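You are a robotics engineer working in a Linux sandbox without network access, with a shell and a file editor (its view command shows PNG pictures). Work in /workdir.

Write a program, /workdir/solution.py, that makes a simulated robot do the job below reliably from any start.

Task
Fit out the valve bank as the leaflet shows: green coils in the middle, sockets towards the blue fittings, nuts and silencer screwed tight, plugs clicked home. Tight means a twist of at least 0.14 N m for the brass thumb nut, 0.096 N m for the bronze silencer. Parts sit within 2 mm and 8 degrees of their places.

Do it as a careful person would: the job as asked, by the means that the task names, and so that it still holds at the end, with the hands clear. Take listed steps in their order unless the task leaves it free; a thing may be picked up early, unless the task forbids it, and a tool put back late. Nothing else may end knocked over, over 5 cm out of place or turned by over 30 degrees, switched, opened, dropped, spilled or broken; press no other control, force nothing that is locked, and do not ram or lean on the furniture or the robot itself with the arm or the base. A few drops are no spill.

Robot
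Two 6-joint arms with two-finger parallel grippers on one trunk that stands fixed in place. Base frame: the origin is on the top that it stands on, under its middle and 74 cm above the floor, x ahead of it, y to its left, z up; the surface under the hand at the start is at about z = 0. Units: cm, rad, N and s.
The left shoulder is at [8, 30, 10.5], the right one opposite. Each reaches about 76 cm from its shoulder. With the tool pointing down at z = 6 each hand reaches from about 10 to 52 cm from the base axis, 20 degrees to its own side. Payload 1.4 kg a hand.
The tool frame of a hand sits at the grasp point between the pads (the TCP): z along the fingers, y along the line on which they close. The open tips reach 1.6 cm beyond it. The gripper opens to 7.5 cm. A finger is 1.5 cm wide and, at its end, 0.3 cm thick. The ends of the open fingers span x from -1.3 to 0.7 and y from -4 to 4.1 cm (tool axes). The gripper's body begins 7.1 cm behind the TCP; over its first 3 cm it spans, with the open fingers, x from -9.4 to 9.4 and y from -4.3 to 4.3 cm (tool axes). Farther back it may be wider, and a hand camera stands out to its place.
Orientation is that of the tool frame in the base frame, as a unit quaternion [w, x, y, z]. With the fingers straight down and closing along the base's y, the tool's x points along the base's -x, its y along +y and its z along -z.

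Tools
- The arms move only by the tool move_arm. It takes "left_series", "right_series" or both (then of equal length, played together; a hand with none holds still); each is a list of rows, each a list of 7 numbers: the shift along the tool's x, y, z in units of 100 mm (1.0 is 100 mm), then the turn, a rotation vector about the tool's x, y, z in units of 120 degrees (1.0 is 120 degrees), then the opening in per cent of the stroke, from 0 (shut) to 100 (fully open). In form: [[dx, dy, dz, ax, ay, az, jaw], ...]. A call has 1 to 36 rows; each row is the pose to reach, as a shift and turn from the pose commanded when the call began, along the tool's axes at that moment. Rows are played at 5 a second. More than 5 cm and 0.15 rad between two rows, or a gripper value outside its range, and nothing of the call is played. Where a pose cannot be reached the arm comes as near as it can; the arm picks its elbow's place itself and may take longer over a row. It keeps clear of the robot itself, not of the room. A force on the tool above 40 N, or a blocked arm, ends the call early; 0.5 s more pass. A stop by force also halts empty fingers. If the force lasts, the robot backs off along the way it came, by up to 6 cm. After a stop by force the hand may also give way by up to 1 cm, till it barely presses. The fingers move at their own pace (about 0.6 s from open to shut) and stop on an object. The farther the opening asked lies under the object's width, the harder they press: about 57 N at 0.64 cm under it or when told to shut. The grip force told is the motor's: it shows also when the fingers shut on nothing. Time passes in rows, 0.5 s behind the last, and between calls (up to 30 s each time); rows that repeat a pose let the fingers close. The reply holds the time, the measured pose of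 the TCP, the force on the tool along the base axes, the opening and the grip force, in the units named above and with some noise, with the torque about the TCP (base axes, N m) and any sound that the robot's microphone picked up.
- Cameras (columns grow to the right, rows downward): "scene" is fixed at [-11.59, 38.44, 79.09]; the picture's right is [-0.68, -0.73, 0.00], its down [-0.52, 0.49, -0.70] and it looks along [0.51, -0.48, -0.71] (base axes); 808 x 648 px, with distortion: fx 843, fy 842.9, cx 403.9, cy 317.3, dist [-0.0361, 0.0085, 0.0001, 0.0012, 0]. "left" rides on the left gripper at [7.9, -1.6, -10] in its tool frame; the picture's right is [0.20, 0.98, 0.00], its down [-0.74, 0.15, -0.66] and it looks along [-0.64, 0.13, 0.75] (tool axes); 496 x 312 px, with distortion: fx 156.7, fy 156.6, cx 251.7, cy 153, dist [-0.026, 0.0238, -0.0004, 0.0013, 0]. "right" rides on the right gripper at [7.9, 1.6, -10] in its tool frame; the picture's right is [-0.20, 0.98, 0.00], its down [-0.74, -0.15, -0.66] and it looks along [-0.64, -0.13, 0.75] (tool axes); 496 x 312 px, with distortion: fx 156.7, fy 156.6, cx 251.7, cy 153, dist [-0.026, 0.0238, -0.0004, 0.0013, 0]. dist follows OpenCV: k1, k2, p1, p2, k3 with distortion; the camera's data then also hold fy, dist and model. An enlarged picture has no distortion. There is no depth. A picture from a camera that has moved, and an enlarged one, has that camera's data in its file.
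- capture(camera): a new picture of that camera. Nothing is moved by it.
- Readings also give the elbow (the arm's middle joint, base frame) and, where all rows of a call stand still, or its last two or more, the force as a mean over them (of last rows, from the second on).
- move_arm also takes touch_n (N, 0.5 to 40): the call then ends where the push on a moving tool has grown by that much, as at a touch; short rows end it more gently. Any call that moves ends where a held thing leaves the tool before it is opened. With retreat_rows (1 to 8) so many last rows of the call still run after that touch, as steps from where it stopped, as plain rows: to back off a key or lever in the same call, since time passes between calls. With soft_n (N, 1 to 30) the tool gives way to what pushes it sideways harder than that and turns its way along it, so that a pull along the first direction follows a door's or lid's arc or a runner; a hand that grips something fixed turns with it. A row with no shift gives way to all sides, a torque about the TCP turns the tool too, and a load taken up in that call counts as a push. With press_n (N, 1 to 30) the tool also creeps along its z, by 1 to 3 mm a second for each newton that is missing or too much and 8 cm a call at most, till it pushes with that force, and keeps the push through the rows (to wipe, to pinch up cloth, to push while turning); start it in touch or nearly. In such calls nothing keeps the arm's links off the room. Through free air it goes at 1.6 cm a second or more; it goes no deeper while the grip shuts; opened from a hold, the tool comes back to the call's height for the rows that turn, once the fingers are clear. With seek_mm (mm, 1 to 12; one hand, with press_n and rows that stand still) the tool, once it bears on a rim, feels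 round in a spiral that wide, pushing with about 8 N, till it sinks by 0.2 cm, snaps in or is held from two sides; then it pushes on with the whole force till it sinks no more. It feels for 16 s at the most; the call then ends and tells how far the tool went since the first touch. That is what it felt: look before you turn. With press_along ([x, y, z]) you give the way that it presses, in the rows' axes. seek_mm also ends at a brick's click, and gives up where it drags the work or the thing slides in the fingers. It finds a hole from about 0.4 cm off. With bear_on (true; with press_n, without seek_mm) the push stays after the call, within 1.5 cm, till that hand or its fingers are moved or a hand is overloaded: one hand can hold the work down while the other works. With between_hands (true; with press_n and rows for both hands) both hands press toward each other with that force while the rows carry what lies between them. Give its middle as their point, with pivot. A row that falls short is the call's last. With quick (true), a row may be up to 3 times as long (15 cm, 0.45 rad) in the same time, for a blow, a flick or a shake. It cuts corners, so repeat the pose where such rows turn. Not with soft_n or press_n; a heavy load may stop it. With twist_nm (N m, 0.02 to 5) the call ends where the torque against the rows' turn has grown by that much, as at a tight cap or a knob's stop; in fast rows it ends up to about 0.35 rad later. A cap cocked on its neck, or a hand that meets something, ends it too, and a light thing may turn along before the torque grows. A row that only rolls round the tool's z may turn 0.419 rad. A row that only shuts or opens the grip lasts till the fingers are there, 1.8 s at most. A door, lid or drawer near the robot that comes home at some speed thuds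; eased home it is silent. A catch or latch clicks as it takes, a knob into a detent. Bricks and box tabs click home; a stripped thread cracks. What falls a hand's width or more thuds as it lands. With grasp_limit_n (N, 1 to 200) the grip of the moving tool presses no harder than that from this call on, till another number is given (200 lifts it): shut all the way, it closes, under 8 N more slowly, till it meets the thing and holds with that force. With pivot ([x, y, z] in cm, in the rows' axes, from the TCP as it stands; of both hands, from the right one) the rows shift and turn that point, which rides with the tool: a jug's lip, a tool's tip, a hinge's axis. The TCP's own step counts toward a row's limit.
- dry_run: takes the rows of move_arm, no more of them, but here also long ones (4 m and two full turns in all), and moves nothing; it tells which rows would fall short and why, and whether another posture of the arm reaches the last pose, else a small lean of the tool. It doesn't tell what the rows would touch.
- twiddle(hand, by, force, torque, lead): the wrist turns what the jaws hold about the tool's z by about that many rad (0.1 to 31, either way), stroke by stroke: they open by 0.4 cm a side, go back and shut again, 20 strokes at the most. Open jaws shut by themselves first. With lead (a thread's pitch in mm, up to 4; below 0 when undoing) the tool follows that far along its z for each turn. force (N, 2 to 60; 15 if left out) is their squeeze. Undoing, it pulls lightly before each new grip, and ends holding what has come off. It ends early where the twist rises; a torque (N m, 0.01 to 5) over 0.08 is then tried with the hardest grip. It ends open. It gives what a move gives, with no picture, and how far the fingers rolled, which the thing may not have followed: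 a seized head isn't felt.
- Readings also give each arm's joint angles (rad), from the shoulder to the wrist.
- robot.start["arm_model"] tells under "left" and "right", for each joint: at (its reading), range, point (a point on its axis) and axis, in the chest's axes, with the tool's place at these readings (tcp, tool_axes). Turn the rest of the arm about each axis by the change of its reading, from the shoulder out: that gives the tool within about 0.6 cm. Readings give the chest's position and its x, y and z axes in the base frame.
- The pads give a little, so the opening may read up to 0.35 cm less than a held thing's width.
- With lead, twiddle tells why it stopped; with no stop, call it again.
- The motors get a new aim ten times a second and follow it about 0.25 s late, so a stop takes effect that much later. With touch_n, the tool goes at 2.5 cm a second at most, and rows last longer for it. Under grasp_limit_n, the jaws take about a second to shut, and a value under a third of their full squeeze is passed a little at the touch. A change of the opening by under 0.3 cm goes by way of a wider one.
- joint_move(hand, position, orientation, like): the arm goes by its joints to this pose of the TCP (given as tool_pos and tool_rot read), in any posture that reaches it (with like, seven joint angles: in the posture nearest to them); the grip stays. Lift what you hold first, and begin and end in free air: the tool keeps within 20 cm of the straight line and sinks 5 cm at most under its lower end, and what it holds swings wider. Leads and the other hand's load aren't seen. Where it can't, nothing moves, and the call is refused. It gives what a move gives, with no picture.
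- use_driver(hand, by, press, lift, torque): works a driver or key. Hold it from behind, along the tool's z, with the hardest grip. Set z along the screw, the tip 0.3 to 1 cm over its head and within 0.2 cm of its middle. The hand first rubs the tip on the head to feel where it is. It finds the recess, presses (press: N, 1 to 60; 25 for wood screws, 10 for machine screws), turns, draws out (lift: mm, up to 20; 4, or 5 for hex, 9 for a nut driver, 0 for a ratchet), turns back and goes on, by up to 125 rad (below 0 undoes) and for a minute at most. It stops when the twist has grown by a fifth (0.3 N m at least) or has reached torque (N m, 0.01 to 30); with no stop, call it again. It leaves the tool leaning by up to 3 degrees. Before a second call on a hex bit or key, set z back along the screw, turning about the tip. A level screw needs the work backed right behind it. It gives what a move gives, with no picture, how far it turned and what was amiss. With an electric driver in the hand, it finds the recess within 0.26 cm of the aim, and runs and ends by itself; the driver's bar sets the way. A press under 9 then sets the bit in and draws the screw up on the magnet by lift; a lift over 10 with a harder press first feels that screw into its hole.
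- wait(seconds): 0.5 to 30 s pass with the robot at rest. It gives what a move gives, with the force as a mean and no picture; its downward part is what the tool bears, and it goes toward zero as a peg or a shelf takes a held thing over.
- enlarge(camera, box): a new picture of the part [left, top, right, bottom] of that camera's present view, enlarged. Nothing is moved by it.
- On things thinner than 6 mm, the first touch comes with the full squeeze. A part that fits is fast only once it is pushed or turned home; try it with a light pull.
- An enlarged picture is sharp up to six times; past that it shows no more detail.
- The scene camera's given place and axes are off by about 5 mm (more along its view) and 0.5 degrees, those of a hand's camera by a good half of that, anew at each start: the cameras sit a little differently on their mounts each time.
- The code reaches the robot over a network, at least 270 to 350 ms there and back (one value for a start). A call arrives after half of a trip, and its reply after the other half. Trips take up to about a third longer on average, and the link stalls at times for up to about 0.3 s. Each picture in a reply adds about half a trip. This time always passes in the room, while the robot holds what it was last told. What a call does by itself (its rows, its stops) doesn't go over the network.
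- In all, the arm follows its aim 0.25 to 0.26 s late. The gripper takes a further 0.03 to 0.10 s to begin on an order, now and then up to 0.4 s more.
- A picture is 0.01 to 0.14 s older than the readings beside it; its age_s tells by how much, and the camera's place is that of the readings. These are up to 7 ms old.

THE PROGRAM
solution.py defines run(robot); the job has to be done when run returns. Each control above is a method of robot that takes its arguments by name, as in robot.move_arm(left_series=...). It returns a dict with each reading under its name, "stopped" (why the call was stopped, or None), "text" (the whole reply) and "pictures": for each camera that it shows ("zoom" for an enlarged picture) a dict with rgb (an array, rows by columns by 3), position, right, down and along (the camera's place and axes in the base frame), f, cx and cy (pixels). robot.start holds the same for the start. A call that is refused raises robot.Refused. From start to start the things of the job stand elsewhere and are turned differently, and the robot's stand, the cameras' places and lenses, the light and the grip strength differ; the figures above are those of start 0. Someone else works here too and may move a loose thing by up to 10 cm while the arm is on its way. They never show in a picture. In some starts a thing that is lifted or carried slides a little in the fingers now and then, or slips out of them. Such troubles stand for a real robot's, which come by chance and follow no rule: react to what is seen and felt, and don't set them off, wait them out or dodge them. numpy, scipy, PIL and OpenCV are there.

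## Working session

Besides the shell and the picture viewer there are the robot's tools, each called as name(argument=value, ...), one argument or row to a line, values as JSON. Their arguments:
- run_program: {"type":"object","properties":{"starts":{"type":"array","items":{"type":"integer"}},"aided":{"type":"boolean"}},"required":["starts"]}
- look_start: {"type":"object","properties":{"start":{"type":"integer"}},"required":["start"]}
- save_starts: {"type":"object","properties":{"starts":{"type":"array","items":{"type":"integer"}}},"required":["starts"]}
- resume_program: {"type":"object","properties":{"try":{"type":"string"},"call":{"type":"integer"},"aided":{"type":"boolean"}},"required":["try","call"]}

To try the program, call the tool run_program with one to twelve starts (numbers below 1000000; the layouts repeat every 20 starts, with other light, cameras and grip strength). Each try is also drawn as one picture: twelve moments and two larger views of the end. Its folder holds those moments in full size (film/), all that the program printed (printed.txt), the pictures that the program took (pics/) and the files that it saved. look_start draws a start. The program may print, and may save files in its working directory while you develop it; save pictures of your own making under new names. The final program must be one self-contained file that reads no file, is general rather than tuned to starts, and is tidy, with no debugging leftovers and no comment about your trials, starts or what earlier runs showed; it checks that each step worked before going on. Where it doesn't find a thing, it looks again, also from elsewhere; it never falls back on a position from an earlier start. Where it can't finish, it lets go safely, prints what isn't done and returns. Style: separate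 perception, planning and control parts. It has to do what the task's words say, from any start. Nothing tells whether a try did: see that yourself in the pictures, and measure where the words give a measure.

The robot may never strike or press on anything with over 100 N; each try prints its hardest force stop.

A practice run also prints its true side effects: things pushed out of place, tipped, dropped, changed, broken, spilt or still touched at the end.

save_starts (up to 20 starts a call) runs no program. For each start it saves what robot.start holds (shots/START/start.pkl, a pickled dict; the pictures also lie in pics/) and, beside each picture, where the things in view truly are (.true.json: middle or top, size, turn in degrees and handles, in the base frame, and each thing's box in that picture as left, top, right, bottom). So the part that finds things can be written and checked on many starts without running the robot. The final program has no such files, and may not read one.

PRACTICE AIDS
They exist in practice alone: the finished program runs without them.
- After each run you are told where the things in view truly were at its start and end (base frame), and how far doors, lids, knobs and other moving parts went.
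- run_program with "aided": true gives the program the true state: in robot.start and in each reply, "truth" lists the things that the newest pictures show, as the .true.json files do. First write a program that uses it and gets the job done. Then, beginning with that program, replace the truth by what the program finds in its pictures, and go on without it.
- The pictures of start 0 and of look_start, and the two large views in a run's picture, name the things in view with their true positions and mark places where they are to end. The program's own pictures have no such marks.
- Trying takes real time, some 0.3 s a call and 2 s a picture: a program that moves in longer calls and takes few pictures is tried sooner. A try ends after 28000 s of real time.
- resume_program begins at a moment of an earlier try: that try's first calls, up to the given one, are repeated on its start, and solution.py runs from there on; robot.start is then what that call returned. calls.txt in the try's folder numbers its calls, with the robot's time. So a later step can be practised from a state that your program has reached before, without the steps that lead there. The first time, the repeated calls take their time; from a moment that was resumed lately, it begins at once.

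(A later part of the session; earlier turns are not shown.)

```bash
cd /workdir/dev; cat p2_fit.py p3_recognise.py
```

```text
class Picture:
    """An undistorted picture. Its camera frame has x to the right, y down and z along the view."""

    def __init__(self, rgb, focal, centre):
        self.rgb, self.focal, self.centre = np.asarray(rgb), focal, np.array(centre, float)
        self.size = np.array(self.rgb.shape[1::-1])
        self.smooth = cv2.GaussianBlur(self.rgb.astype(np.float32), (0, 0), 0.7)

    def window(self, place, half, count=64):
        """A small square picture of what lies within `half` cm round a place in the camera frame."""
        middle = self.project(place)
        scale = count * place[2] ** 2 / (2 * half * self.focal * norm(place))
        corner = (count - 1) / 2 - scale * middle
        blurred = cv2.GaussianBlur(self.rgb, (0, 0), max(0.3 / scale, 0.3))
        rgb = cv2.warpAffine(blurred, np.c_[np.eye(2) * scale, corner], (count, count), borderMode=cv2.BORDER_REPLICATE)
        return Picture(rgb, self.focal * scale, self.centre * scale + corner)

    def project(self, points):
        return self.focal * points[..., :2] / np.maximum(points[..., 2:], 0.3) + self.centre

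    def rays(self, pixels):
        return np.concatenate([(pixels - self.centre) / self.focal, np.ones_like(pixels[..., :1])], axis=-1)

    def canvas(self, value=0):
        return np.full(self.rgb.shape[:2], value, np.uint8)

    def shows(self, pixels, border=2):
        return ((pixels > border) & (pixels < self.size - 1 - border)).all(axis=-1)

    def paint(self, canvas, shape, frame, value=None):
        """Draws a shape at this pose in the camera frame, in its colours or all in one value."""
        for corners, colour in shape.patches(inverse(frame)[:3, 3]):
            pixels = self.project(cut_at_lens(apply(frame, corners)))
            if len(pixels) > 2:
                hull = cv2.convexHull(np.round(pixels * 8).astype(np.int32))
                cv2.fillConvexPoly(canvas, hull, colour if value is None else value, shift=3)
        return canvas

    def edge_profiles(self, pixels, normals, reach):
        """The contrast across lines through the pixels, for offsets from -reach to reach along the normals."""
        offsets = np.arange(-reach - 1, reach + 2)[None, :, None]
        colours = 0
        for sideways in (-1.3, 0, 1.3):
            grid = (pixels + sideways * normals[:, ::-1] * (1, -1))[:, None] + offsets * normals[:, None]
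            colours = colours + cv2.remap(self.smooth, grid.astype(np.float32), None, cv2.INTER_LINEAR,
                                          borderMode=cv2.BORDER_REPLICATE) / 3
        change = colours[:, 2:] - colours[:, :-2]
        change -= 0.55 * change.mean(axis=2, keepdims=True)
        level = colours.mean(axis=(1, 2))[:, None]
        return np.linalg.norm(change, axis=2) / (2.0 + 0.035 * level)


def told_camera(data):
    """The pose of a picture's camera in the base frame, as the robot tells it."""
    axes = Rotation.from_matrix(np.array([data["right"], data["down"], data["along"]]).T).as_matrix()
    return pose(axes, data["position"])


def read_picture(reply):
    data = reply["pictures"]["zoom"]
    return Picture(data["rgb"], data["f"], (data["cx"], data["cy"])), told_camera(data)


def cut_at_lens(corners):
    """Points whose hull is the part of a convex solid that lies in front of the camera."""
    ahead = corners[:, 2] > 0.5
    if ahead.all():
        return corners
    front, back = corners[ahead][:, None], corners[~ahead][None]
    cuts = back + (front - back) * ((0.5 - back[..., 2:]) / (front[..., 2:] - back[..., 2:]))
    return np.vstack([corners[ahead], cuts.reshape(-1, 3)])


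def hidden(points, hiders):
    """Which points in the camera frame lie behind one of the hiders, each a shape, its pose and a margin."""
    result = np.zeros(len(points), bool)
    for shape, frame, margin in hiders:
        near = np.linalg.norm(np.cross(unit(points), apply(frame, shape.middle)), axis=1) < shape.radius + 2 * margin
        if near.any():
            into = inverse(frame)
            result[near] |= shape.hides(into[:3, 3], apply(into, points[near]), margin)
    return result


def seen_lines(shape, frame, hiders=()):
    """The line samples of a shape at this pose in the camera frame that nothing hides, in the shape's own frame."""
    eye = inverse(frame)[:3, 3]
    points, tangents = shape.outline(eye)
    places = apply(frame, points)
    seen = (places[:, 2] > 2) & ~shape.hides(eye, points) & ~hidden(places, hiders)
    return points[seen], tangents[seen]


def image_lines(picture, frame, points, tangents):
    """Where line samples fall in a picture: pixels, normals, and which of them it shows well enough."""
    pixels = picture.project(apply(frame, points))
    along = picture.project(apply(frame, points + 0.01 * tangents)) - pixels
    size = picture.focal * 0.01 / np.maximum(apply(frame, points)[:, 2], 0.3)
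    usable = picture.shows(pixels) & (np.linalg.norm(along, axis=1) > 0.3 * size)
    return pixels, unit(along)[:, ::-1] * (1, -1), usable


def find_edges(picture, pixels, normals, sigma):
    """For each line sample the offset to the likeliest edge, and how far that edge can be trusted (0 to 1)."""
    reach = int(2.2 * sigma + 2)
    contrast = picture.edge_profiles(pixels, normals, reach)
    middle = contrast[:, 1:-1]
    peaks = (middle >= contrast[:, :-2]) & (middle > contrast[:, 2:])
    offsets = np.arange(1 - reach, reach)
    merit = peaks * middle / (middle + 2.5) * np.exp(-0.5 * (offsets / (sigma + 0.5)) ** 2)
    rows, best = np.arange(len(pixels)), merit.argmax(axis=1)
    before, peak, after = (contrast[rows, best + step] for step in range(3))
    fine = np.clip(0.5 * (before - after) / np.minimum(before - 2 * peak + after, -1e-6), -0.5, 0.5)
    return offsets[best] + fine, peaks[rows, best] * np.clip((peak - 0.35) / 0.9, 0, 1)


class Fit:
    """A pose found from edges, with the share of the lines that have an edge under them and its information."""

    def __init__(self, frame, support=0.0, count=0, information=np.zeros((6, 6))):
        self.frame, self.support, self.count, self.information = frame, support, count, information


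def fit_edges(shape, frame, pictures, prior, information, hiders=(), search=0.3):
    """Refines a pose in the camera frame so that the shape's lines lie on the edges of pictures from one place.

    The pose is drawn towards `prior` by `information`; `search` is how far off the lines may be at first (cm).
    """
    result = Fit(frame)
    for stage, share in enumerate((1, 0.7, 0.5, 0.3, 0.2, 0.1, 0.05, 0)):
        if stage % 3 == 0:
            points, tangents = seen_lines(shape, frame, hiders)
        if len(points) < 8:
            return Fit(frame)
        distance = np.median(apply(frame, points)[:, 2])
        matches = []
        for picture in pictures:
            pixels, normals, usable = image_lines(picture, frame, points, tangents)
            if usable.any():
                sigma = float(np.clip(share * search * picture.focal / distance, 0.9, 16))
                offsets, trust = find_edges(picture, pixels[usable], normals[usable], sigma)
                edges = pixels[usable] + offsets[:, None] * normals[usable]
                matches.append((picture, points[usable], edges, normals[usable], trust, sigma))
        if not matches:
            return Fit(frame)
        for _ in range(3):
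            normal, pull, hits = np.zeros((6, 6)), np.zeros(6), []
            for picture, where, edges, normals, trust, sigma in matches:
                place = apply(frame, where)
                misses = np.sum((edges - picture.project(place)) * normals, axis=1)
                slopes = np.c_[normals, -np.sum(normals * place[:, :2], axis=1) / place[:, 2]]
                slopes *= picture.focal / place[:, 2:]
                slopes = np.c_[slopes, np.cross(place - frame[:3, 3], slopes)]
                weights = trust / (1 + (misses / (0.75 * sigma)) ** 2) ** 2 / (1.0 + sigma) ** 2
                normal += slopes.T @ (slopes * weights[:, None])
                pull += slopes.T @ (weights * misses)
                hits.append(trust * np.exp(-0.5 * (misses / 0.9) ** 2))
            frame = nudge(frame, np.linalg.solve(normal + information, pull + information @ gap(prior, frame)))
        hits = np.concatenate(hits)
        result = Fit(frame, float(hits.mean()), len(hits), normal)
    return result


def search_edges(shape, frame, picture, hiders, turn_range, roll_range, scales):
    """Poses near `frame`, best first, whose lines lie on many edges, for a camera that may point a little elsewhere."""
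    points, tangents = seen_lines(shape, frame, hiders)
    _, normals, usable = image_lines(picture, frame, points, tangents)
    if usable.sum() < 20:
        return []
    keep = np.flatnonzero(usable)[::1 + usable.sum() // 350]
    place, bins = apply(frame, points[keep]), np.round(np.arctan2(*normals[keep].T[::-1]) / np.pi * 8).astype(int) % 8
    across, down = (cv2.Sobel(picture.smooth, -1, *order) / 4 for order in ((1, 0), (0, 1)))
    level = 2.0 + 0.035 * picture.smooth.mean(axis=2)
    maps = np.array([np.linalg.norm(np.cos(a) * across + np.sin(a) * down, axis=2) / level
                     for a in np.arange(8) * np.pi / 8], np.float32)
    maps = np.clip(maps - 0.5 * np.roll(maps, 4, axis=0) - 0.7, 0, 2)
    maps = np.array([cv2.GaussianBlur(one, (0, 0), 1.0) - cv2.GaussianBlur(one, (0, 0), 6) for one in maps])
    maps[:, [0, -1]], maps[:, :, [0, -1]] = 0, 0
    step, centre, found = 1.6 / picture.focal, np.median(place, axis=0), []
    steps = np.arange(-int(turn_range / step), int(turn_range / step) + 1) * step
    pans = Rotation.from_rotvec([(a, b, 0) for a in steps for b in steps]).as_matrix().astype(np.float32)
    for roll in np.arange(-roll_range, roll_range + 1e-6, 1.5 * DEG):
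        for scale in scales:
            change = pose(turn(unit(centre) * roll), centre * scale)
            moved = np.swapaxes(pans @ apply(change, place).T.astype(np.float32), 1, 2)
            pixels = np.clip(picture.project(moved) + 0.5, 0, picture.size - 1).astype(int)
            scores = maps[bins, pixels[..., 1], pixels[..., 0]].mean(axis=1)
            found.append((scores.max(), pose(pans[scores.argmax()]) @ change @ frame))
    return [frame for _, frame in sorted(found, key=lambda one: -one[0])]




# Each material's log red/green, log blue/green and log brightness, measured from the board's, with their spreads.
TINTS = [(MAT, (-0.55, 0.10, -0.50), (0.07, 0.045, 0.35)), (BOARD, (0.02, -0.02, -0.10), (0.045, 0.045, 0.30)),
         (PALE, (-0.07, 0.15, 0.00), (0.04, 0.05, 0.33)), (BLACK, (-0.06, 0.17, -1.60), (0.08, 0.12, 0.42)),
         (GREEN, (-0.72, -0.29, -0.90), (0.17, 0.07, 0.35)), (GREEN, (-1.15, -0.46, -1.80), (0.28, 0.12, 0.50)),
         (ORANGE, (0.51, -0.78, -0.60), (0.06, 0.22, 0.30)), (ORANGE, (0.37, -0.36, -0.25), (0.06, 0.12, 0.25)),
         (BRASS, (0.15, -0.62, -0.55), (0.05, 0.15, 0.33)), (BRASS, (-0.08, -0.55, -0.90), (0.10, 0.12, 0.30)),
         (BRASS, (0.07, -0.36, -0.05), (0.04, 0.08, 0.20)), (BRONZE, (0.21, -0.36, -0.78), (0.04, 0.06, 0.27)),
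         (BRASS, (0.21, -0.85, -2.10), (0.05, 0.22, 0.40)), (ORANGE, (0.60, -1.00, -1.95), (0.07, 0.35, 0.30)),
         (ORANGE, (0.24, -0.05, -0.20), (0.04, 0.08, 0.35))]
EDGE_WORTH = 0.3    # a line on an edge counts like a strip of matching colour this wide


def materials(rgb, white):
    """For each material the chance that a pixel shows it, given the board's colour in this camera."""
    red, green, blue = np.moveaxis(np.log((rgb + np.float32(4)) / np.float32(white + 4)), -1, 0)
    features = red - green, blue - green, (red + green + blue) / 3
    odds = np.zeros((GREY + 1,) + red.shape, np.float32)
    for material, centres, spreads in TINTS:
        distance = sum(((feature - centre) / width) ** 2 for feature, centre, width in zip(features, centres, spreads))
        odds[material] += (1 + distance / 5) ** -4 * float(np.prod(spreads) ** -0.5)
    return odds / (odds.sum(axis=0) + 0.02)


class Part:
    """A part with its pose in the site frame, and how well a picture bears that pose out.

    `score` is how much of the picture it explains, `support` the share of its lines that lie on edges, and `match`
    how well the colours agree, from -1 to 1.
    """

    def __init__(self, kind, frame, score=0.0, support=0.0, match=0.0):
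        self.kind, self.frame, self.score, self.support, self.match = kind, frame, score, support, match

    @property
    def sure(self):
        """Whether the picture alone is proof of it."""
        return self.support > max(0.4, 1.05 - self.match)

    @property
    def likely(self):
        """Whether the picture is proof enough where such a part is expected."""
        return self.support > max(0.33, 0.55 - 0.5 * self.match)

    @property
    def middle(self):
        return apply(self.frame, self.kind.shape.middle)


class Closeup:
    """An enlarged picture of a place where a part seems to lie, and the search for that part's pose in it."""

    def __init__(self, picture, camera, white, place, half, hiders):
        self.picture, self.camera, self.into, self.hiders = picture, camera, inverse(camera), hiders
        self.place = place
        self.window = picture.window(apply(self.into, place), half)
        rays = self.window.rays(np.indices(self.window.size).T.reshape(-1, 2).astype(float))
        self.clear = picture.shows(picture.project(rays), 0) & ~hidden(rays * self.depths(rays)[:, None], hiders)
        self.clear = self.clear.reshape(self.window.size)
        chances = materials(self.window.rgb, white)
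        chances[[BRASS, BRONZE]] += 0.5 * chances[[BRONZE, BRASS]]
        chances[GREY] = chances[PALE] + 0.7 * chances[BLACK] + 0.5 * chances[BOARD]
        chances[BLACK] += 0.3 * chances[PALE]
        chances[PALE] += 0.5 * chances[BOARD]
        self.gains = (2 * chances - 1) * self.clear
        self.pixel_area = (apply(self.into, place)[2] / self.window.focal) ** 2

    def depths(self, rays):
        """How far along each ray something must be, at the most, to hide the part."""
        sinking = np.maximum(-rays @ self.camera[2, :3], 0.05)
        return np.minimum(apply(self.into, self.place)[2], (self.camera[2, 3] - ground(self.place) - 0.3) / sinking)

    def belief(self, part):
        """How firmly a fit is held to this pose, and how likely such a pose is."""
        if part.kind.lean(part.frame) > 5 * DEG:
            return spread((0.6, 0.6, 0.4), 15, self.into[:3, :3]), 0.9
        return spread((0.6, 0.6, 0.1), (1.5, 1.5, 15), self.into[:3, :3]), 0.93 if part.frame[2, 2] < -0.5 else 1.0

    def render(self, kind, frame):
        return self.window.paint(self.window.canvas(255), kind.shape, self.into @ frame)

    def lay(self, kind, rotation, point):
        """The pose on the ground, so turned, in which the part's middle is in line with this point."""
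        eye, place = self.camera[:3, 3], point
        for _ in range(2):
            height = apply(kind.set_down(rotation, place), kind.shape.middle)[2]
            place = eye + (point - eye) * (height - eye[2]) / (point[2] - eye[2])
        return pose(rotation, place - rotation @ kind.shape.middle)

    def slide(self, kind, rotation, point):
        """The part, so turned, at the place near this point where its colours match best."""
        frame = self.lay(kind, rotation, point)
        image, reach = self.render(kind, frame), 10
        scores = sum(cv2.matchTemplate(np.pad(self.gains[colour], reach), np.float32(image == colour), cv2.TM_CCORR)
                     for colour in np.unique(image)[:-1]) + np.zeros((2 * reach + 1,) * 2)
        middle = apply(self.into @ frame, kind.shape.middle)
        offset = np.array(np.unravel_index(scores.argmax(), scores.shape))[::-1] - reach
        point = apply(self.camera, middle + np.r_[offset * middle[2] / self.window.focal, 0])
        return Part(kind, self.lay(kind, rotation, point), scores.max() * self.pixel_area)

    def tilt(self, part):
        """The part turned, in any direction, for as long as its colours match better."""
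        for step in (20 * DEG, 20 * DEG, 10 * DEG, 10 * DEG):
            trials = [self.slide(part.kind, turn(axis * step) @ part.frame[:3, :3], part.middle)
                      for axis in (X, -X, Y, -Y, Z, -Z)]
            part = max([part] + trials, key=lambda trial: trial.score)
        return part

    def refine(self, part):
        """The part fitted to the picture's edges, and judged by these and by its colours."""
        kind, start, (belief, likelihood) = part.kind, self.into @ part.frame, self.belief(part)
        fit = fit_edges(kind.shape, start, [self.picture], start, belief, self.hiders, 0.2)
        frame = self.camera @ fit.frame
        image = self.render(kind, frame)
        body = image < 255
        gain = np.take_along_axis(self.gains, np.where(body, image, 0)[None], axis=0)[0][body].sum()
        shown = max((body & self.clear).sum(), 1)
        around = (cv2.dilate(np.uint8(body), np.ones((7, 7))) > 0) & ~body
        spill = np.mean(self.gains[kind.colours[0]][around] > 0) if around.any() else 1
        score = gain * self.pixel_area + EDGE_WORTH * (fit.support - 0.35) * fit.count * kind.shape.spacing
        match = gain / max(shown, 0.7 * body.sum()) - 2 * max(spill - 0.3, 0)
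        return Part(kind, frame, score * likelihood, fit.support * min(2 * shown / max(body.sum(), 1), 1), match)

    def best(self, leads):
        return max(map(self.refine, leads), key=lambda part: part.score, default=None)

    def recognise(self, kinds, expected=None):
        """The part of one of these kinds that explains the picture best: lying flat if it can, else turned any way."""
        leads = []
        for kind, up in ((kind, up) for kind in kinds for up in kind.rests):
            trials = ranked(self.slide(kind, rotation, self.place) for rotation in kind.turned_up(up, 15 * DEG))
            leads += distinct(trials, 3)
        leads = [lead for lead in ranked(leads) if lead.score >= 0.6 * max(one.score for one in leads)][:6]
        if not leads:
            return Part(kinds[0], shift(*self.place))
        tilted = [part for part in ranked(map(self.tilt, leads[:4])) if part.kind.lean(part.frame) > 5 * DEG]
        found = self.best(variants(leads + distinct(tilted, 3)) + ([expected] if expected else []))
        if found.support > 0.66 or found.match < 0.2:
            return found
        trials = ranked(self.slide(found.kind, rotation, found.middle) for rotation in found.kind.attitudes)
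        found = ranked([found, self.best(variants(distinct(trials[:120], 20, 20 * DEG)))])[0]
        for _ in range(2):
            turned = [turn(axis * 10 * DEG) @ found.frame[:3, :3] for axis in (X, -X, Y, -Y, Z, -Z)]
            found = ranked([found, self.best(self.slide(found.kind, one, found.middle) for one in turned)])[0]
        return found


def ranked(parts):
    return sorted(parts, key=lambda part: -part.score)


def distinct(parts, count, angle=35 * DEG):
    """The first few of these parts that are not turned much like one before them."""
    kept = []
    for part in parts:
        turns = (part.frame @ part.kind.copies)[:, :3, :3]
        if all(np.sum(turns * other.frame[:3, :3], axis=(1, 2)).max() < 1 + 2 * np.cos(angle) for other in kept):
            kept.append(part)
    return kept[:count]


def variants(parts):
    """These parts, with each way in which a silencer's hexagon can stand."""
    return [Part(part.kind, part.frame @ spin(Z * yaw * DEG)) for part in parts
            for yaw in ((0, 15, 30, 45) if part.kind is SILENCER else (0,))]


class HeldCloseup(Closeup):
    """A closeup of a part between the jaws. Poses are in the tool frame, where the pads leave it one way to turn."""

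    def depths(self, rays):
        return np.full(len(rays), apply(self.into, self.place)[2] - 0.5)

    def lay(self, kind, rotation, point):
        return pose(rotation, point - rotation @ kind.shape.middle)

    def belief(self, part):
        return spread((0.4, 0.3, 0.4), (2, 10, 2), self.into[:3, :3]), 1.0

    def recognise(self, kinds, expected=None):
        kind, rotation = expected.kind, expected.frame[:3, :3]
        found = self.best(variants([expected, self.slide(kind, rotation, expected.middle)]))
        if found.support > 0.62 and found.likely:
            return found
        trials = [self.slide(kind, turn(Y * angle) @ rotation, expected.middle) for angle in np.arange(0, 360, 12) * DEG]
        other = self.best(variants(distinct(ranked(trials), 5, 20 * DEG)))
        return other if other.score > found.score + 0.2 * abs(found.score) or not found.likely else found


class SeatCloseup(Closeup):
    """A closeup of a part on a stem or in a socket, which leaves it free to stand higher than its seat."""

    def belief(self, part):
        return spread((0.06, 0.06, 0.4), (2, 2, 6), self.into[:3, :3]), 1.0

    def recognise(self, kinds, expected=None):
        return self.best(variants(Part(expected.kind, expected.frame @ shift(z=height)) for height in (0, 0.25, 0.5, 0.8)))


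def find_board(picture, camera):
    """The site frame in the base frame, from the board's outline on the mat, and how well that outline matched."""
    cell, half = 0.5, np.array([22.0, 36.0])
    middle = np.array([(BOARD_EDGES[0] + BOARD_EDGES[1]) / 2, 0, 0])

    def plane(xs, ys):
        return np.stack([*np.meshgrid(xs, ys, indexing="ij"), np.full((len(xs), len(ys)), BOARD_TOP)], axis=-1)

    points = plane(np.arange(-5, 75, cell), np.arange(-65, 65, cell))
    pixels = picture.project(apply(inverse(camera), points))
    red, green, blue = np.moveaxis(cv2.remap(picture.smooth, np.float32(pixels), None, cv2.INTER_LINEAR) + 4, -1, 0)
    mat = (red < 0.75 * green) & (blue < 1.15 * green) & (blue > 0.75 * green)
    wood = (red > 0.95 * green) & (blue < 0.85 * red) & (green > 80)
    found = []
    for yaw in np.arange(-30, 30.1, 1.5) * DEG:
        local = plane(*(np.arange(-one, one + 0.1, cell) for one in half)) @ turn(Z * yaw) + middle
        outside = np.max(np.abs(local - middle)[..., :2] - (BOARD_EDGES[1] - middle[0], BOARD_EDGES[3]), axis=-1)
        inner, outer = (outside < 0) & (outside > -3), (outside > 0) & (outside < 3)
        scores = cv2.matchTemplate(np.float32(wood) - mat, np.float32(inner) - outer, cv2.TM_CCORR) / (inner | outer).sum()
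        corner = np.unravel_index(scores.argmax(), scores.shape)
        found.append((float(scores.max()), pose(turn(Z * yaw), np.r_[points[corner][:2] + half, 0]) @ shift(*-middle)))
    score, frame = max(found, key=lambda one: one[0])
    return frame, score
```

```bash
cd /workdir/dev; cat p4_arm.py p5_scene.py
```

```text
class Linkage:
    """An arm as its readings have it: a swivel, three pitch joints, a side tilt and a roll."""

    AXES = (2, 1, 1, 1, 0, 2)

    def __init__(self, start, side):
        model, used = start["arm_model"][side], [0, 1, 3, 4, 5, 6]
        chest = pose(np.array(start["chest axes"]).T, start["chest position"])
        points, axes = apply(chest, model["point"])[used], np.array(model["axis"])[used] @ chest[:3, :3].T
        tool = chest @ pose(Rotation.from_matrix(np.array(model["tool_axes"]).T).as_matrix(), model["tcp"])
        wrist = points[5] + axes[5] * ((points[4] - points[5]) @ axes[5])
        self.foot = np.r_[points[0, :2], points[1, 2]]
        self.lengths = np.linalg.norm(np.diff([self.foot, *points[1:4], wrist], axis=0), axis=1)
        self.tip = -apply(inverse(tool), wrist)
        self.links = [shift(self.lengths[0]), *(shift(z=length) for length in self.lengths[1:]), shift(), shift(*self.tip)]
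        here = self.solve(tool)
        signs = np.sign([axis @ frame[:3, own] for axis, frame, own in zip(axes, self.frames(here), self.AXES)])
        travel = np.array(model["range"])[used] - np.array(model["at"])[used, None]
        self.low, self.high = np.sort(here[:, None] + signs[:, None] * travel).T

    def frames(self, joints):
        """The frame behind each joint, and then the tool's."""
        frame, result = shift(*self.foot), []
        for index, (axis, link) in enumerate(zip(self.AXES, self.links)):
            result.append(frame @ axis_spins(axis, joints[..., index]))
            frame = result[-1] @ link
        return result + [frame]

    def tool(self, joints):
        return self.frames(joints)[-1]

    def solve(self, tools):
        """The joint angles for tool poses. Out of reach, the elbow comes out straight or folded, beyond its range."""
        offset, upper, fore, hand = self.lengths
        wrist = tools[..., :3, 3] - tools[..., :3, :3] @ self.tip - self.foot
        swivel = np.arctan2(wrist[..., 1], wrist[..., 0])
        axes = axis_spins(2, -swivel) @ tools
        pitch = np.arctan2(axes[..., 0, 2], axes[..., 2, 2]) % (2 * np.pi)
        out = np.hypot(wrist[..., 0], wrist[..., 1]) - offset - hand * np.sin(pitch)
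        up = wrist[..., 2] - hand * np.cos(pitch)
        elbow = np.arccos(np.clip((out ** 2 + up ** 2 - upper ** 2 - fore ** 2) / (2 * upper * fore), -1, 1))
        shoulder = np.arctan2(out, up) - np.arctan2(fore * np.sin(elbow), upper + fore * np.cos(elbow))
        return np.stack([swivel, shoulder, elbow, pitch - shoulder - elbow, -np.arcsin(np.clip(axes[..., 1, 2], -1, 1)),
                         np.arctan2(axes[..., 1, 0], axes[..., 1, 1])], axis=-1)

    def room(self, joints):
        """How far the joint that is nearest to an end of its range is from it."""
        return np.minimum(joints - self.low, self.high - joints).min(axis=-1)


class Calibration:
    """Where an arm's tool truly is in the site frame, learnt from what its camera sees of the board.

    The unknowns are, for each joint, its offset, its sag under gravity and its backlash; then the error of the
    arm's foot and that of the tool. What they leave unexplained in the newest sight holds for postures near it.
    """

    DOUBT = np.r_[[2.5 * DEG] * 6, [0.8 * DEG] * 6, [0.2 * DEG] * 6, 2.0, 2.0, 0.4, 0.5 * DEG, 0.5 * DEG, 1.5 * DEG, [0.12] * 3,
                  [0.4 * DEG] * 3]
    LEVERS = np.array([40, 40, 30, 10, 8, 4])
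    SCATTER = np.linalg.inv(spread(0.05, 0.15))

    def __init__(self, linkage, base):
        self.linkage, self.base = linkage, base
        self.values, self.covariance = np.zeros(30), np.diag(self.DOUBT ** 2)
        self.newest, self.leftover = np.zeros(6), np.zeros(6)

    def bends(self, joints, values):
        frames = self.linkage.frames(joints)
        weight = carry(frames[-1], np.array([[-4.0, 0, -9.0]]))[..., 0, :]
        levers = np.stack([np.cross(frame[..., :3, axis], weight - frame[..., :3, 3])[..., 2]
                           for frame, axis in zip(frames, Linkage.AXES)], axis=-1)
        return values[..., :6] + values[..., 6:12] * levers / self.LEVERS + values[..., 12:18] * np.tanh(levers)

    def predict(self, joints, values):
        """The tool pose for each set of values."""
        tools = self.linkage.tool(joints + self.bends(joints, values))
        return np.array([nudge(self.base, one[18:24]) @ tool @ nudge(np.eye(4), one[24:])
                         for tool, one in zip(tools, values)])

    def slopes(self, joints):
        tools = self.predict(joints, self.values + 1e-4 * np.vstack([np.zeros(30), np.eye(30)]))
        return tools[0], np.array([gap(tool, tools[0]) for tool in tools[1:]]).T / 1e-4

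    def tool(self, joints):
        nearness = np.exp(-np.sum((joints - self.newest) ** 2) / 0.3)
        return nudge(self.predict(joints, self.values[None])[0], nearness * self.leftover)

    def doubt(self, joints):
        """The covariance of the tool's pose."""
        slopes = self.slopes(joints)[1]
        return slopes @ self.covariance @ slopes.T + self.SCATTER

    def learn(self, joints, tool, information):
        """Takes in a measured tool pose."""
        weight = information @ np.linalg.inv(np.eye(6) + self.SCATTER @ information)
        before, trust = self.values, np.linalg.inv(self.covariance)
        for _ in range(3):
            expected, slopes = self.slopes(joints)
            self.covariance = np.linalg.inv(trust + slopes.T @ weight @ slopes)
            pull = slopes.T @ weight @ gap(tool, expected) + trust @ (before - self.values)
            self.values = self.values + self.covariance @ pull
        self.newest = joints
        self.leftover = self.SCATTER @ weight @ gap(tool, self.predict(joints, self.values[None])[0])

    def rough_joints(self, tools):
        """The joint readings for many true tool poses, good enough for planning."""
        base, offset = nudge(self.base, self.values[18:24]), nudge(np.eye(4), self.values[24:])
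        joints = self.linkage.solve(inverse(base) @ tools @ inverse(offset))
        return joints - self.bends(joints, self.values)

    def rough_tools(self, joints):
        base, offset = nudge(self.base, self.values[18:24]), nudge(np.eye(4), self.values[24:])
        return base @ self.linkage.tool(joints + self.bends(joints, self.values)) @ offset

    def room(self, joints):
        """How far the joints are from their stops, as they are read and as they truly stand, and the elbow from straight."""
        base, true = nudge(self.base, self.values[18:24]), self.linkage.tool(joints)
        true[..., :3, :3] = base[:3, :3].T @ self.rough_tools(joints)[..., :3, :3]
        return np.min([self.linkage.room(joints), self.linkage.room(self.linkage.solve(true)) + 0.05, joints[..., 2] - 0.3], axis=0)

    def joints(self, tool):
        aim = tool
        for _ in range(3):
            aim = nudge(aim, gap(tool, self.tool(self.rough_joints(aim))))
        return self.rough_joints(aim)


CELL, MAP_CORNER, MAP_SIZE = 0.2, np.array([-42.0, -66.0]), np.array([440, 660])
MAP = np.dstack([*(MAP_CORNER[:, None, None] + CELL * (np.indices(MAP_SIZE) + 0.5)), np.zeros(MAP_SIZE)])


def disc(radius):
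    return cv2.getStructuringElement(cv2.MORPH_ELLIPSE, (2 * round(radius / CELL) + 1,) * 2)


class Scene:
    """What is known of the table: the loose and the fitted parts, the leaflet, and where the mat lies bare."""

    def __init__(self):
        self.loose, self.fitted = [], []
        self.leaflet, self.leaflet_found = shift(BOARD_EDGES[1] + 3), False
        self.bare = (np.abs(MAP[..., 1]) < 30) & (MAP[..., 0] < BOARD_EDGES[1] + 3)
        self.posts = []     # the robot's own trunk and feet: place, radius, height

    def heap(self):
        """The likely height of whatever lies on the mat and is too large to be a part."""
        large = cv2.morphologyEx(np.uint8(~self.bare), cv2.MORPH_OPEN, disc(2.0))
        large[apply(inverse(self.leaflet), MAP)[..., 0] > 0] &= np.uint8(np.abs(MAP[..., 1]) > 33)[
            apply(inverse(self.leaflet), MAP)[..., 0] > 0]
        large[MAP[..., 0] < -24] = 0
        inward = cv2.distanceTransform(large, cv2.DIST_L2, 3) * CELL
        return np.where(large, np.minimum(1.5 + 1.6 * inward, 15), -5).astype(np.float32)

    def within_reach(self, place):
        on_post = any(norm((place - post)[:2]) < radius for post, radius, _ in self.posts)
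        return -26 < place[0] < 30 and abs(place[1]) < 46 and not on_post


class Eye:
    """A hand's camera. It finds its own place from the board, and then the parts."""

    def __init__(self, robot, arm, scene):
        self.robot, self.arm, self.scene = robot, arm, scene
        told = robot.start["pictures"][arm.side]
        self.size = np.array(np.shape(told["rgb"])[1::-1])
        self.told_mount = inverse(arm.read) @ told_camera(told)
        self.mount, self.mount_information = self.told_mount, spread(0.25, 0.4)
        self.white, self.wide, self.chances, self.located = np.array([182.0, 170.0, 140.0]), None, None, False

    @property
    def camera(self):
        return self.arm.tool @ self.mount

    def shoot(self, corner, size):
        box = [int(round(edge)) for edge in (*corner, *(corner + size))]
        picture, camera = read_picture(self.robot.enlarge(camera=self.arm.side, box=box))
        self.arm.read = camera @ inverse(self.told_mount)
        return picture

    def zoom(self, place, half):
        """An enlarged picture of what lies within `half` cm round a place in the site frame."""
        local = apply(inverse(self.camera), place)
        height = 2 * half * self.wide.focal * norm(local) / max(local[2], 2) ** 2
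        size = self.size * np.clip(height / self.size[1], 1 / 6, 1)
        return self.shoot(np.clip(self.wide.project(local) - size / 2, 0, self.size - size), size)

    def hand_hiders(self, margin=0.15):
        into, held = inverse(self.mount), self.arm.held
        hiders = [(gripper_shape(round(self.arm.width, 1)), into, margin)]
        return hiders + ([(held.kind.shape, into @ held.frame, 0.3)] if held else [])

    def hiders(self, without=None):
        into = inverse(self.camera)
        parts = [part for part in self.scene.loose + self.scene.fitted if part is not without]
        return self.hand_hiders() + [(part.kind.shape, into @ part.frame, 0.05) for part in parts]

    def find_mount(self):
        """Corrects the camera's place on the tool from the fingers that it sees."""
        self.wide = self.shoot(np.zeros(2), self.size)
        pictures = [self.wide, self.zoom(apply(self.arm.tool, -0.5 * Z), 2 + self.arm.width / 5)]
        shape, known = gripper_shape(round(self.arm.width, 2)), inverse(self.mount)
        fit = fit_edges(shape, known, pictures[:1], known, self.mount_information, search=0.4)
        fit = fit_edges(shape, fit.frame, pictures, known, self.mount_information, search=0.15)
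        if fit.support > 0.45:
            self.mount, self.mount_information = inverse(fit.frame), self.mount_information + 0.1 * fit.information

    def look(self, *zooms):
        """Takes a wide picture and enlarged ones (each a place and a half width), and finds the camera's place."""
        self.wide = self.shoot(np.zeros(2), self.size)
        pictures = [self.zoom(*zoom) for zoom in zooms]
        self.located = self.locate([self.wide] + pictures)
        if self.located:
            seen = self.wide.paint(self.wide.canvas(255), BOARD_SHAPE, inverse(self.camera))
            board = self.wide.smooth[(seen == BOARD) & ~self.covered(self.hiders())]
            if len(board) > 6000:
                self.white = np.median(board, axis=0) * 165 / np.median(board, axis=0).mean()
        self.chances = materials(self.wide.smooth, self.white)
        return pictures

    def locate(self, pictures):
        arm, hiders, expected = self.arm, self.hiders(), inverse(self.camera)
        rotation, doubt = expected[:3, :3], arm.calibration.doubt(arm.joints)
        effect = -np.block([[rotation, rotation @ np.cross(np.eye(3), arm.tool[:3, 3])], [0 * rotation, rotation]])
        belief = np.linalg.inv(4 * effect @ doubt @ effect.T)
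        starts, lost = [expected], np.trace(doubt[3:, 3:]) > (1.5 * DEG) ** 2
        if lost:
            starts = search_edges(BOARD_SHAPE, expected, self.wide, hiders, 14 * DEG, 9 * DEG, np.arange(-4, 5) * 0.03)[:6]
        fits = [fit_edges(BOARD_SHAPE, start, [self.wide], expected, belief, hiders, search)
                for start in starts for search in (0.3, 0.7)]
        fit = max(fits, key=lambda one: one.support, default=Fit(expected))
        if len(pictures) > 1:
            fit = fit_edges(BOARD_SHAPE, fit.frame, pictures, expected, belief, hiders, 0.1)
        self.note = (fit.support, fit.count, gap(inverse(self.mount @ fit.frame), arm.tool))
        if fit.support < 0.5 or fit.count < (250 if lost else 60):
            return False
        arm.calibration.learn(arm.joints, inverse(self.mount @ fit.frame), 0.2 * effect.T @ fit.information @ effect)
        return True

    def covered(self, hiders, rim=2):
        """The pixels of the wide picture that show these shapes."""
        canvas = self.wide.canvas()
        for shape, frame, _ in hiders:
            self.wide.paint(canvas, shape, frame, 1)
        return cv2.dilate(canvas, np.ones((2 * rim + 1,) * 2)) > 0

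    def map_mat(self):
        """Notes where the wide picture shows bare mat."""
        local = apply(inverse(self.camera), MAP)
        pixels = np.float32(self.wide.project(local))
        self.scene.bare |= (cv2.remap(self.chances[MAT], pixels, None, cv2.INTER_LINEAR) > 0.6) & (local[..., 2] > 3)

    def leaflet_evidence(self, frames):
        """For each of these poses of the leaflet, how much of its lower outline has paper inside and mat outside."""
        along, up = np.linspace(-20.5, 20.5, 42), np.outer(np.linspace(0.5, 4, 8), turn(Y * 27 * DEG) @ Z)
        inside = np.vstack([np.outer(along, Y) + up[0], up + 20.4 * Y, up - 20.4 * Y])
        outside = np.vstack([np.outer(along, Y) - 0.6 * X, up + 21.6 * Y, up - 21.6 * Y])
        shares = []
        for points, image in ((inside, self.chances[PALE]), (outside, self.chances[MAT])):
            pixels = np.float32(self.wide.project(carry(inverse(self.camera) @ frames, points)))
            shares.append(cv2.remap(image, pixels, None, cv2.INTER_LINEAR))
        return np.sum(shares[0] * shares[1], axis=1)

    def closeup(self, kinds, place, picture=None, expected=None):
        """The part that lies at a place."""
        half = max(kind.shape.radius for kind in kinds) + 1
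        picture = picture or self.zoom(place, half + 0.3)
        hiders = self.hiders(expected) + [(BOARD_SHAPE, inverse(self.camera), -0.15)]
        return Closeup(picture, self.camera, self.white, place, half, hiders).recognise(kinds, expected)

    def seated_part(self, part):
        """What a new look shows of a part that should be on its seat."""
        half = part.kind.shape.radius + 1
        picture, _ = self.look((part.middle, half + 0.3), (part.frame[:3, 3], 6))
        closeup = SeatCloseup(picture, self.camera, self.white, part.middle, half, self.hiders(part))
        return closeup.recognise([part.kind], part)

    def held_part(self, picture=None):
        """The part between the jaws, with its pose in the tool frame."""
        held = self.arm.held
        half = held.kind.shape.radius + 1
        picture = picture or self.zoom(apply(self.arm.tool, held.middle), half)
        hiders = self.hand_hiders(-0.02)[:1]
        return HeldCloseup(picture, self.mount, self.white, held.middle, half, hiders).recognise([held.kind], held)

    def is_gone(self, part):
        """Whether the wide picture shows that a part is no longer where it was."""
        local = apply(inverse(self.camera), part.middle)
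        if local[2] < 4 or norm(local) > 38 or not self.wide.shows(self.wide.project(local), 8):
            return False
        body = self.wide.paint(self.wide.canvas(255), part.kind.shape, inverse(self.camera) @ part.frame)
        body = np.isin(body, part.kind.colours)
        shown = body & ~self.covered(self.hiders(part))
        if shown.sum() < 0.6 * body.sum() + 10 or hidden(local[None], [(BOARD_SHAPE, inverse(self.camera), 0.2)])[0]:
            return False
        return self.chances[part.kind.colours][:, shown].sum(axis=0).mean() < 0.3

    def strays(self, kinds):
        """Places where the wide picture has a patch in the colour of these kinds that no known thing explains."""
        camera, places = self.camera, []
        known = self.covered(self.hiders() + [(LEAFLET_SHAPE, inverse(camera) @ self.scene.leaflet, 0),
                                              (STEMS_SHAPE, inverse(camera), 0)])
        colours = sorted({colour for kind in kinds for colour in kind.colours})
        mask = cv2.morphologyEx(np.uint8((self.chances[colours].sum(axis=0) > 0.5) & ~known), cv2.MORPH_OPEN, np.ones((3, 3)))
        _, _, stats, centres = cv2.connectedComponentsWithStats(cv2.morphologyEx(mask, cv2.MORPH_CLOSE, np.ones((3, 3))))
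        radius = min(kind.shape.radius for kind in kinds)
        for count, ray in zip(stats[1:, cv2.CC_STAT_AREA], self.wide.rays(centres[1:])):
            direction, place = camera[:3, :3] @ ray, camera[:3, 3]
            for _ in range(2):
                depth = (camera[2, 3] - ground(place) - 1.3) / max(-direction[2], 0.01)
                place = camera[:3, 3] + depth * direction
            area = count * (depth / self.wide.focal) ** 2 / norm(ray)
            if 0.3 < area / radius ** 2 < 9 and depth * norm(ray) < 45 and self.scene.within_reach(place):
                places.append(place)
        return sorted(places, key=lambda place: norm(place - camera[:3, 3]))
```

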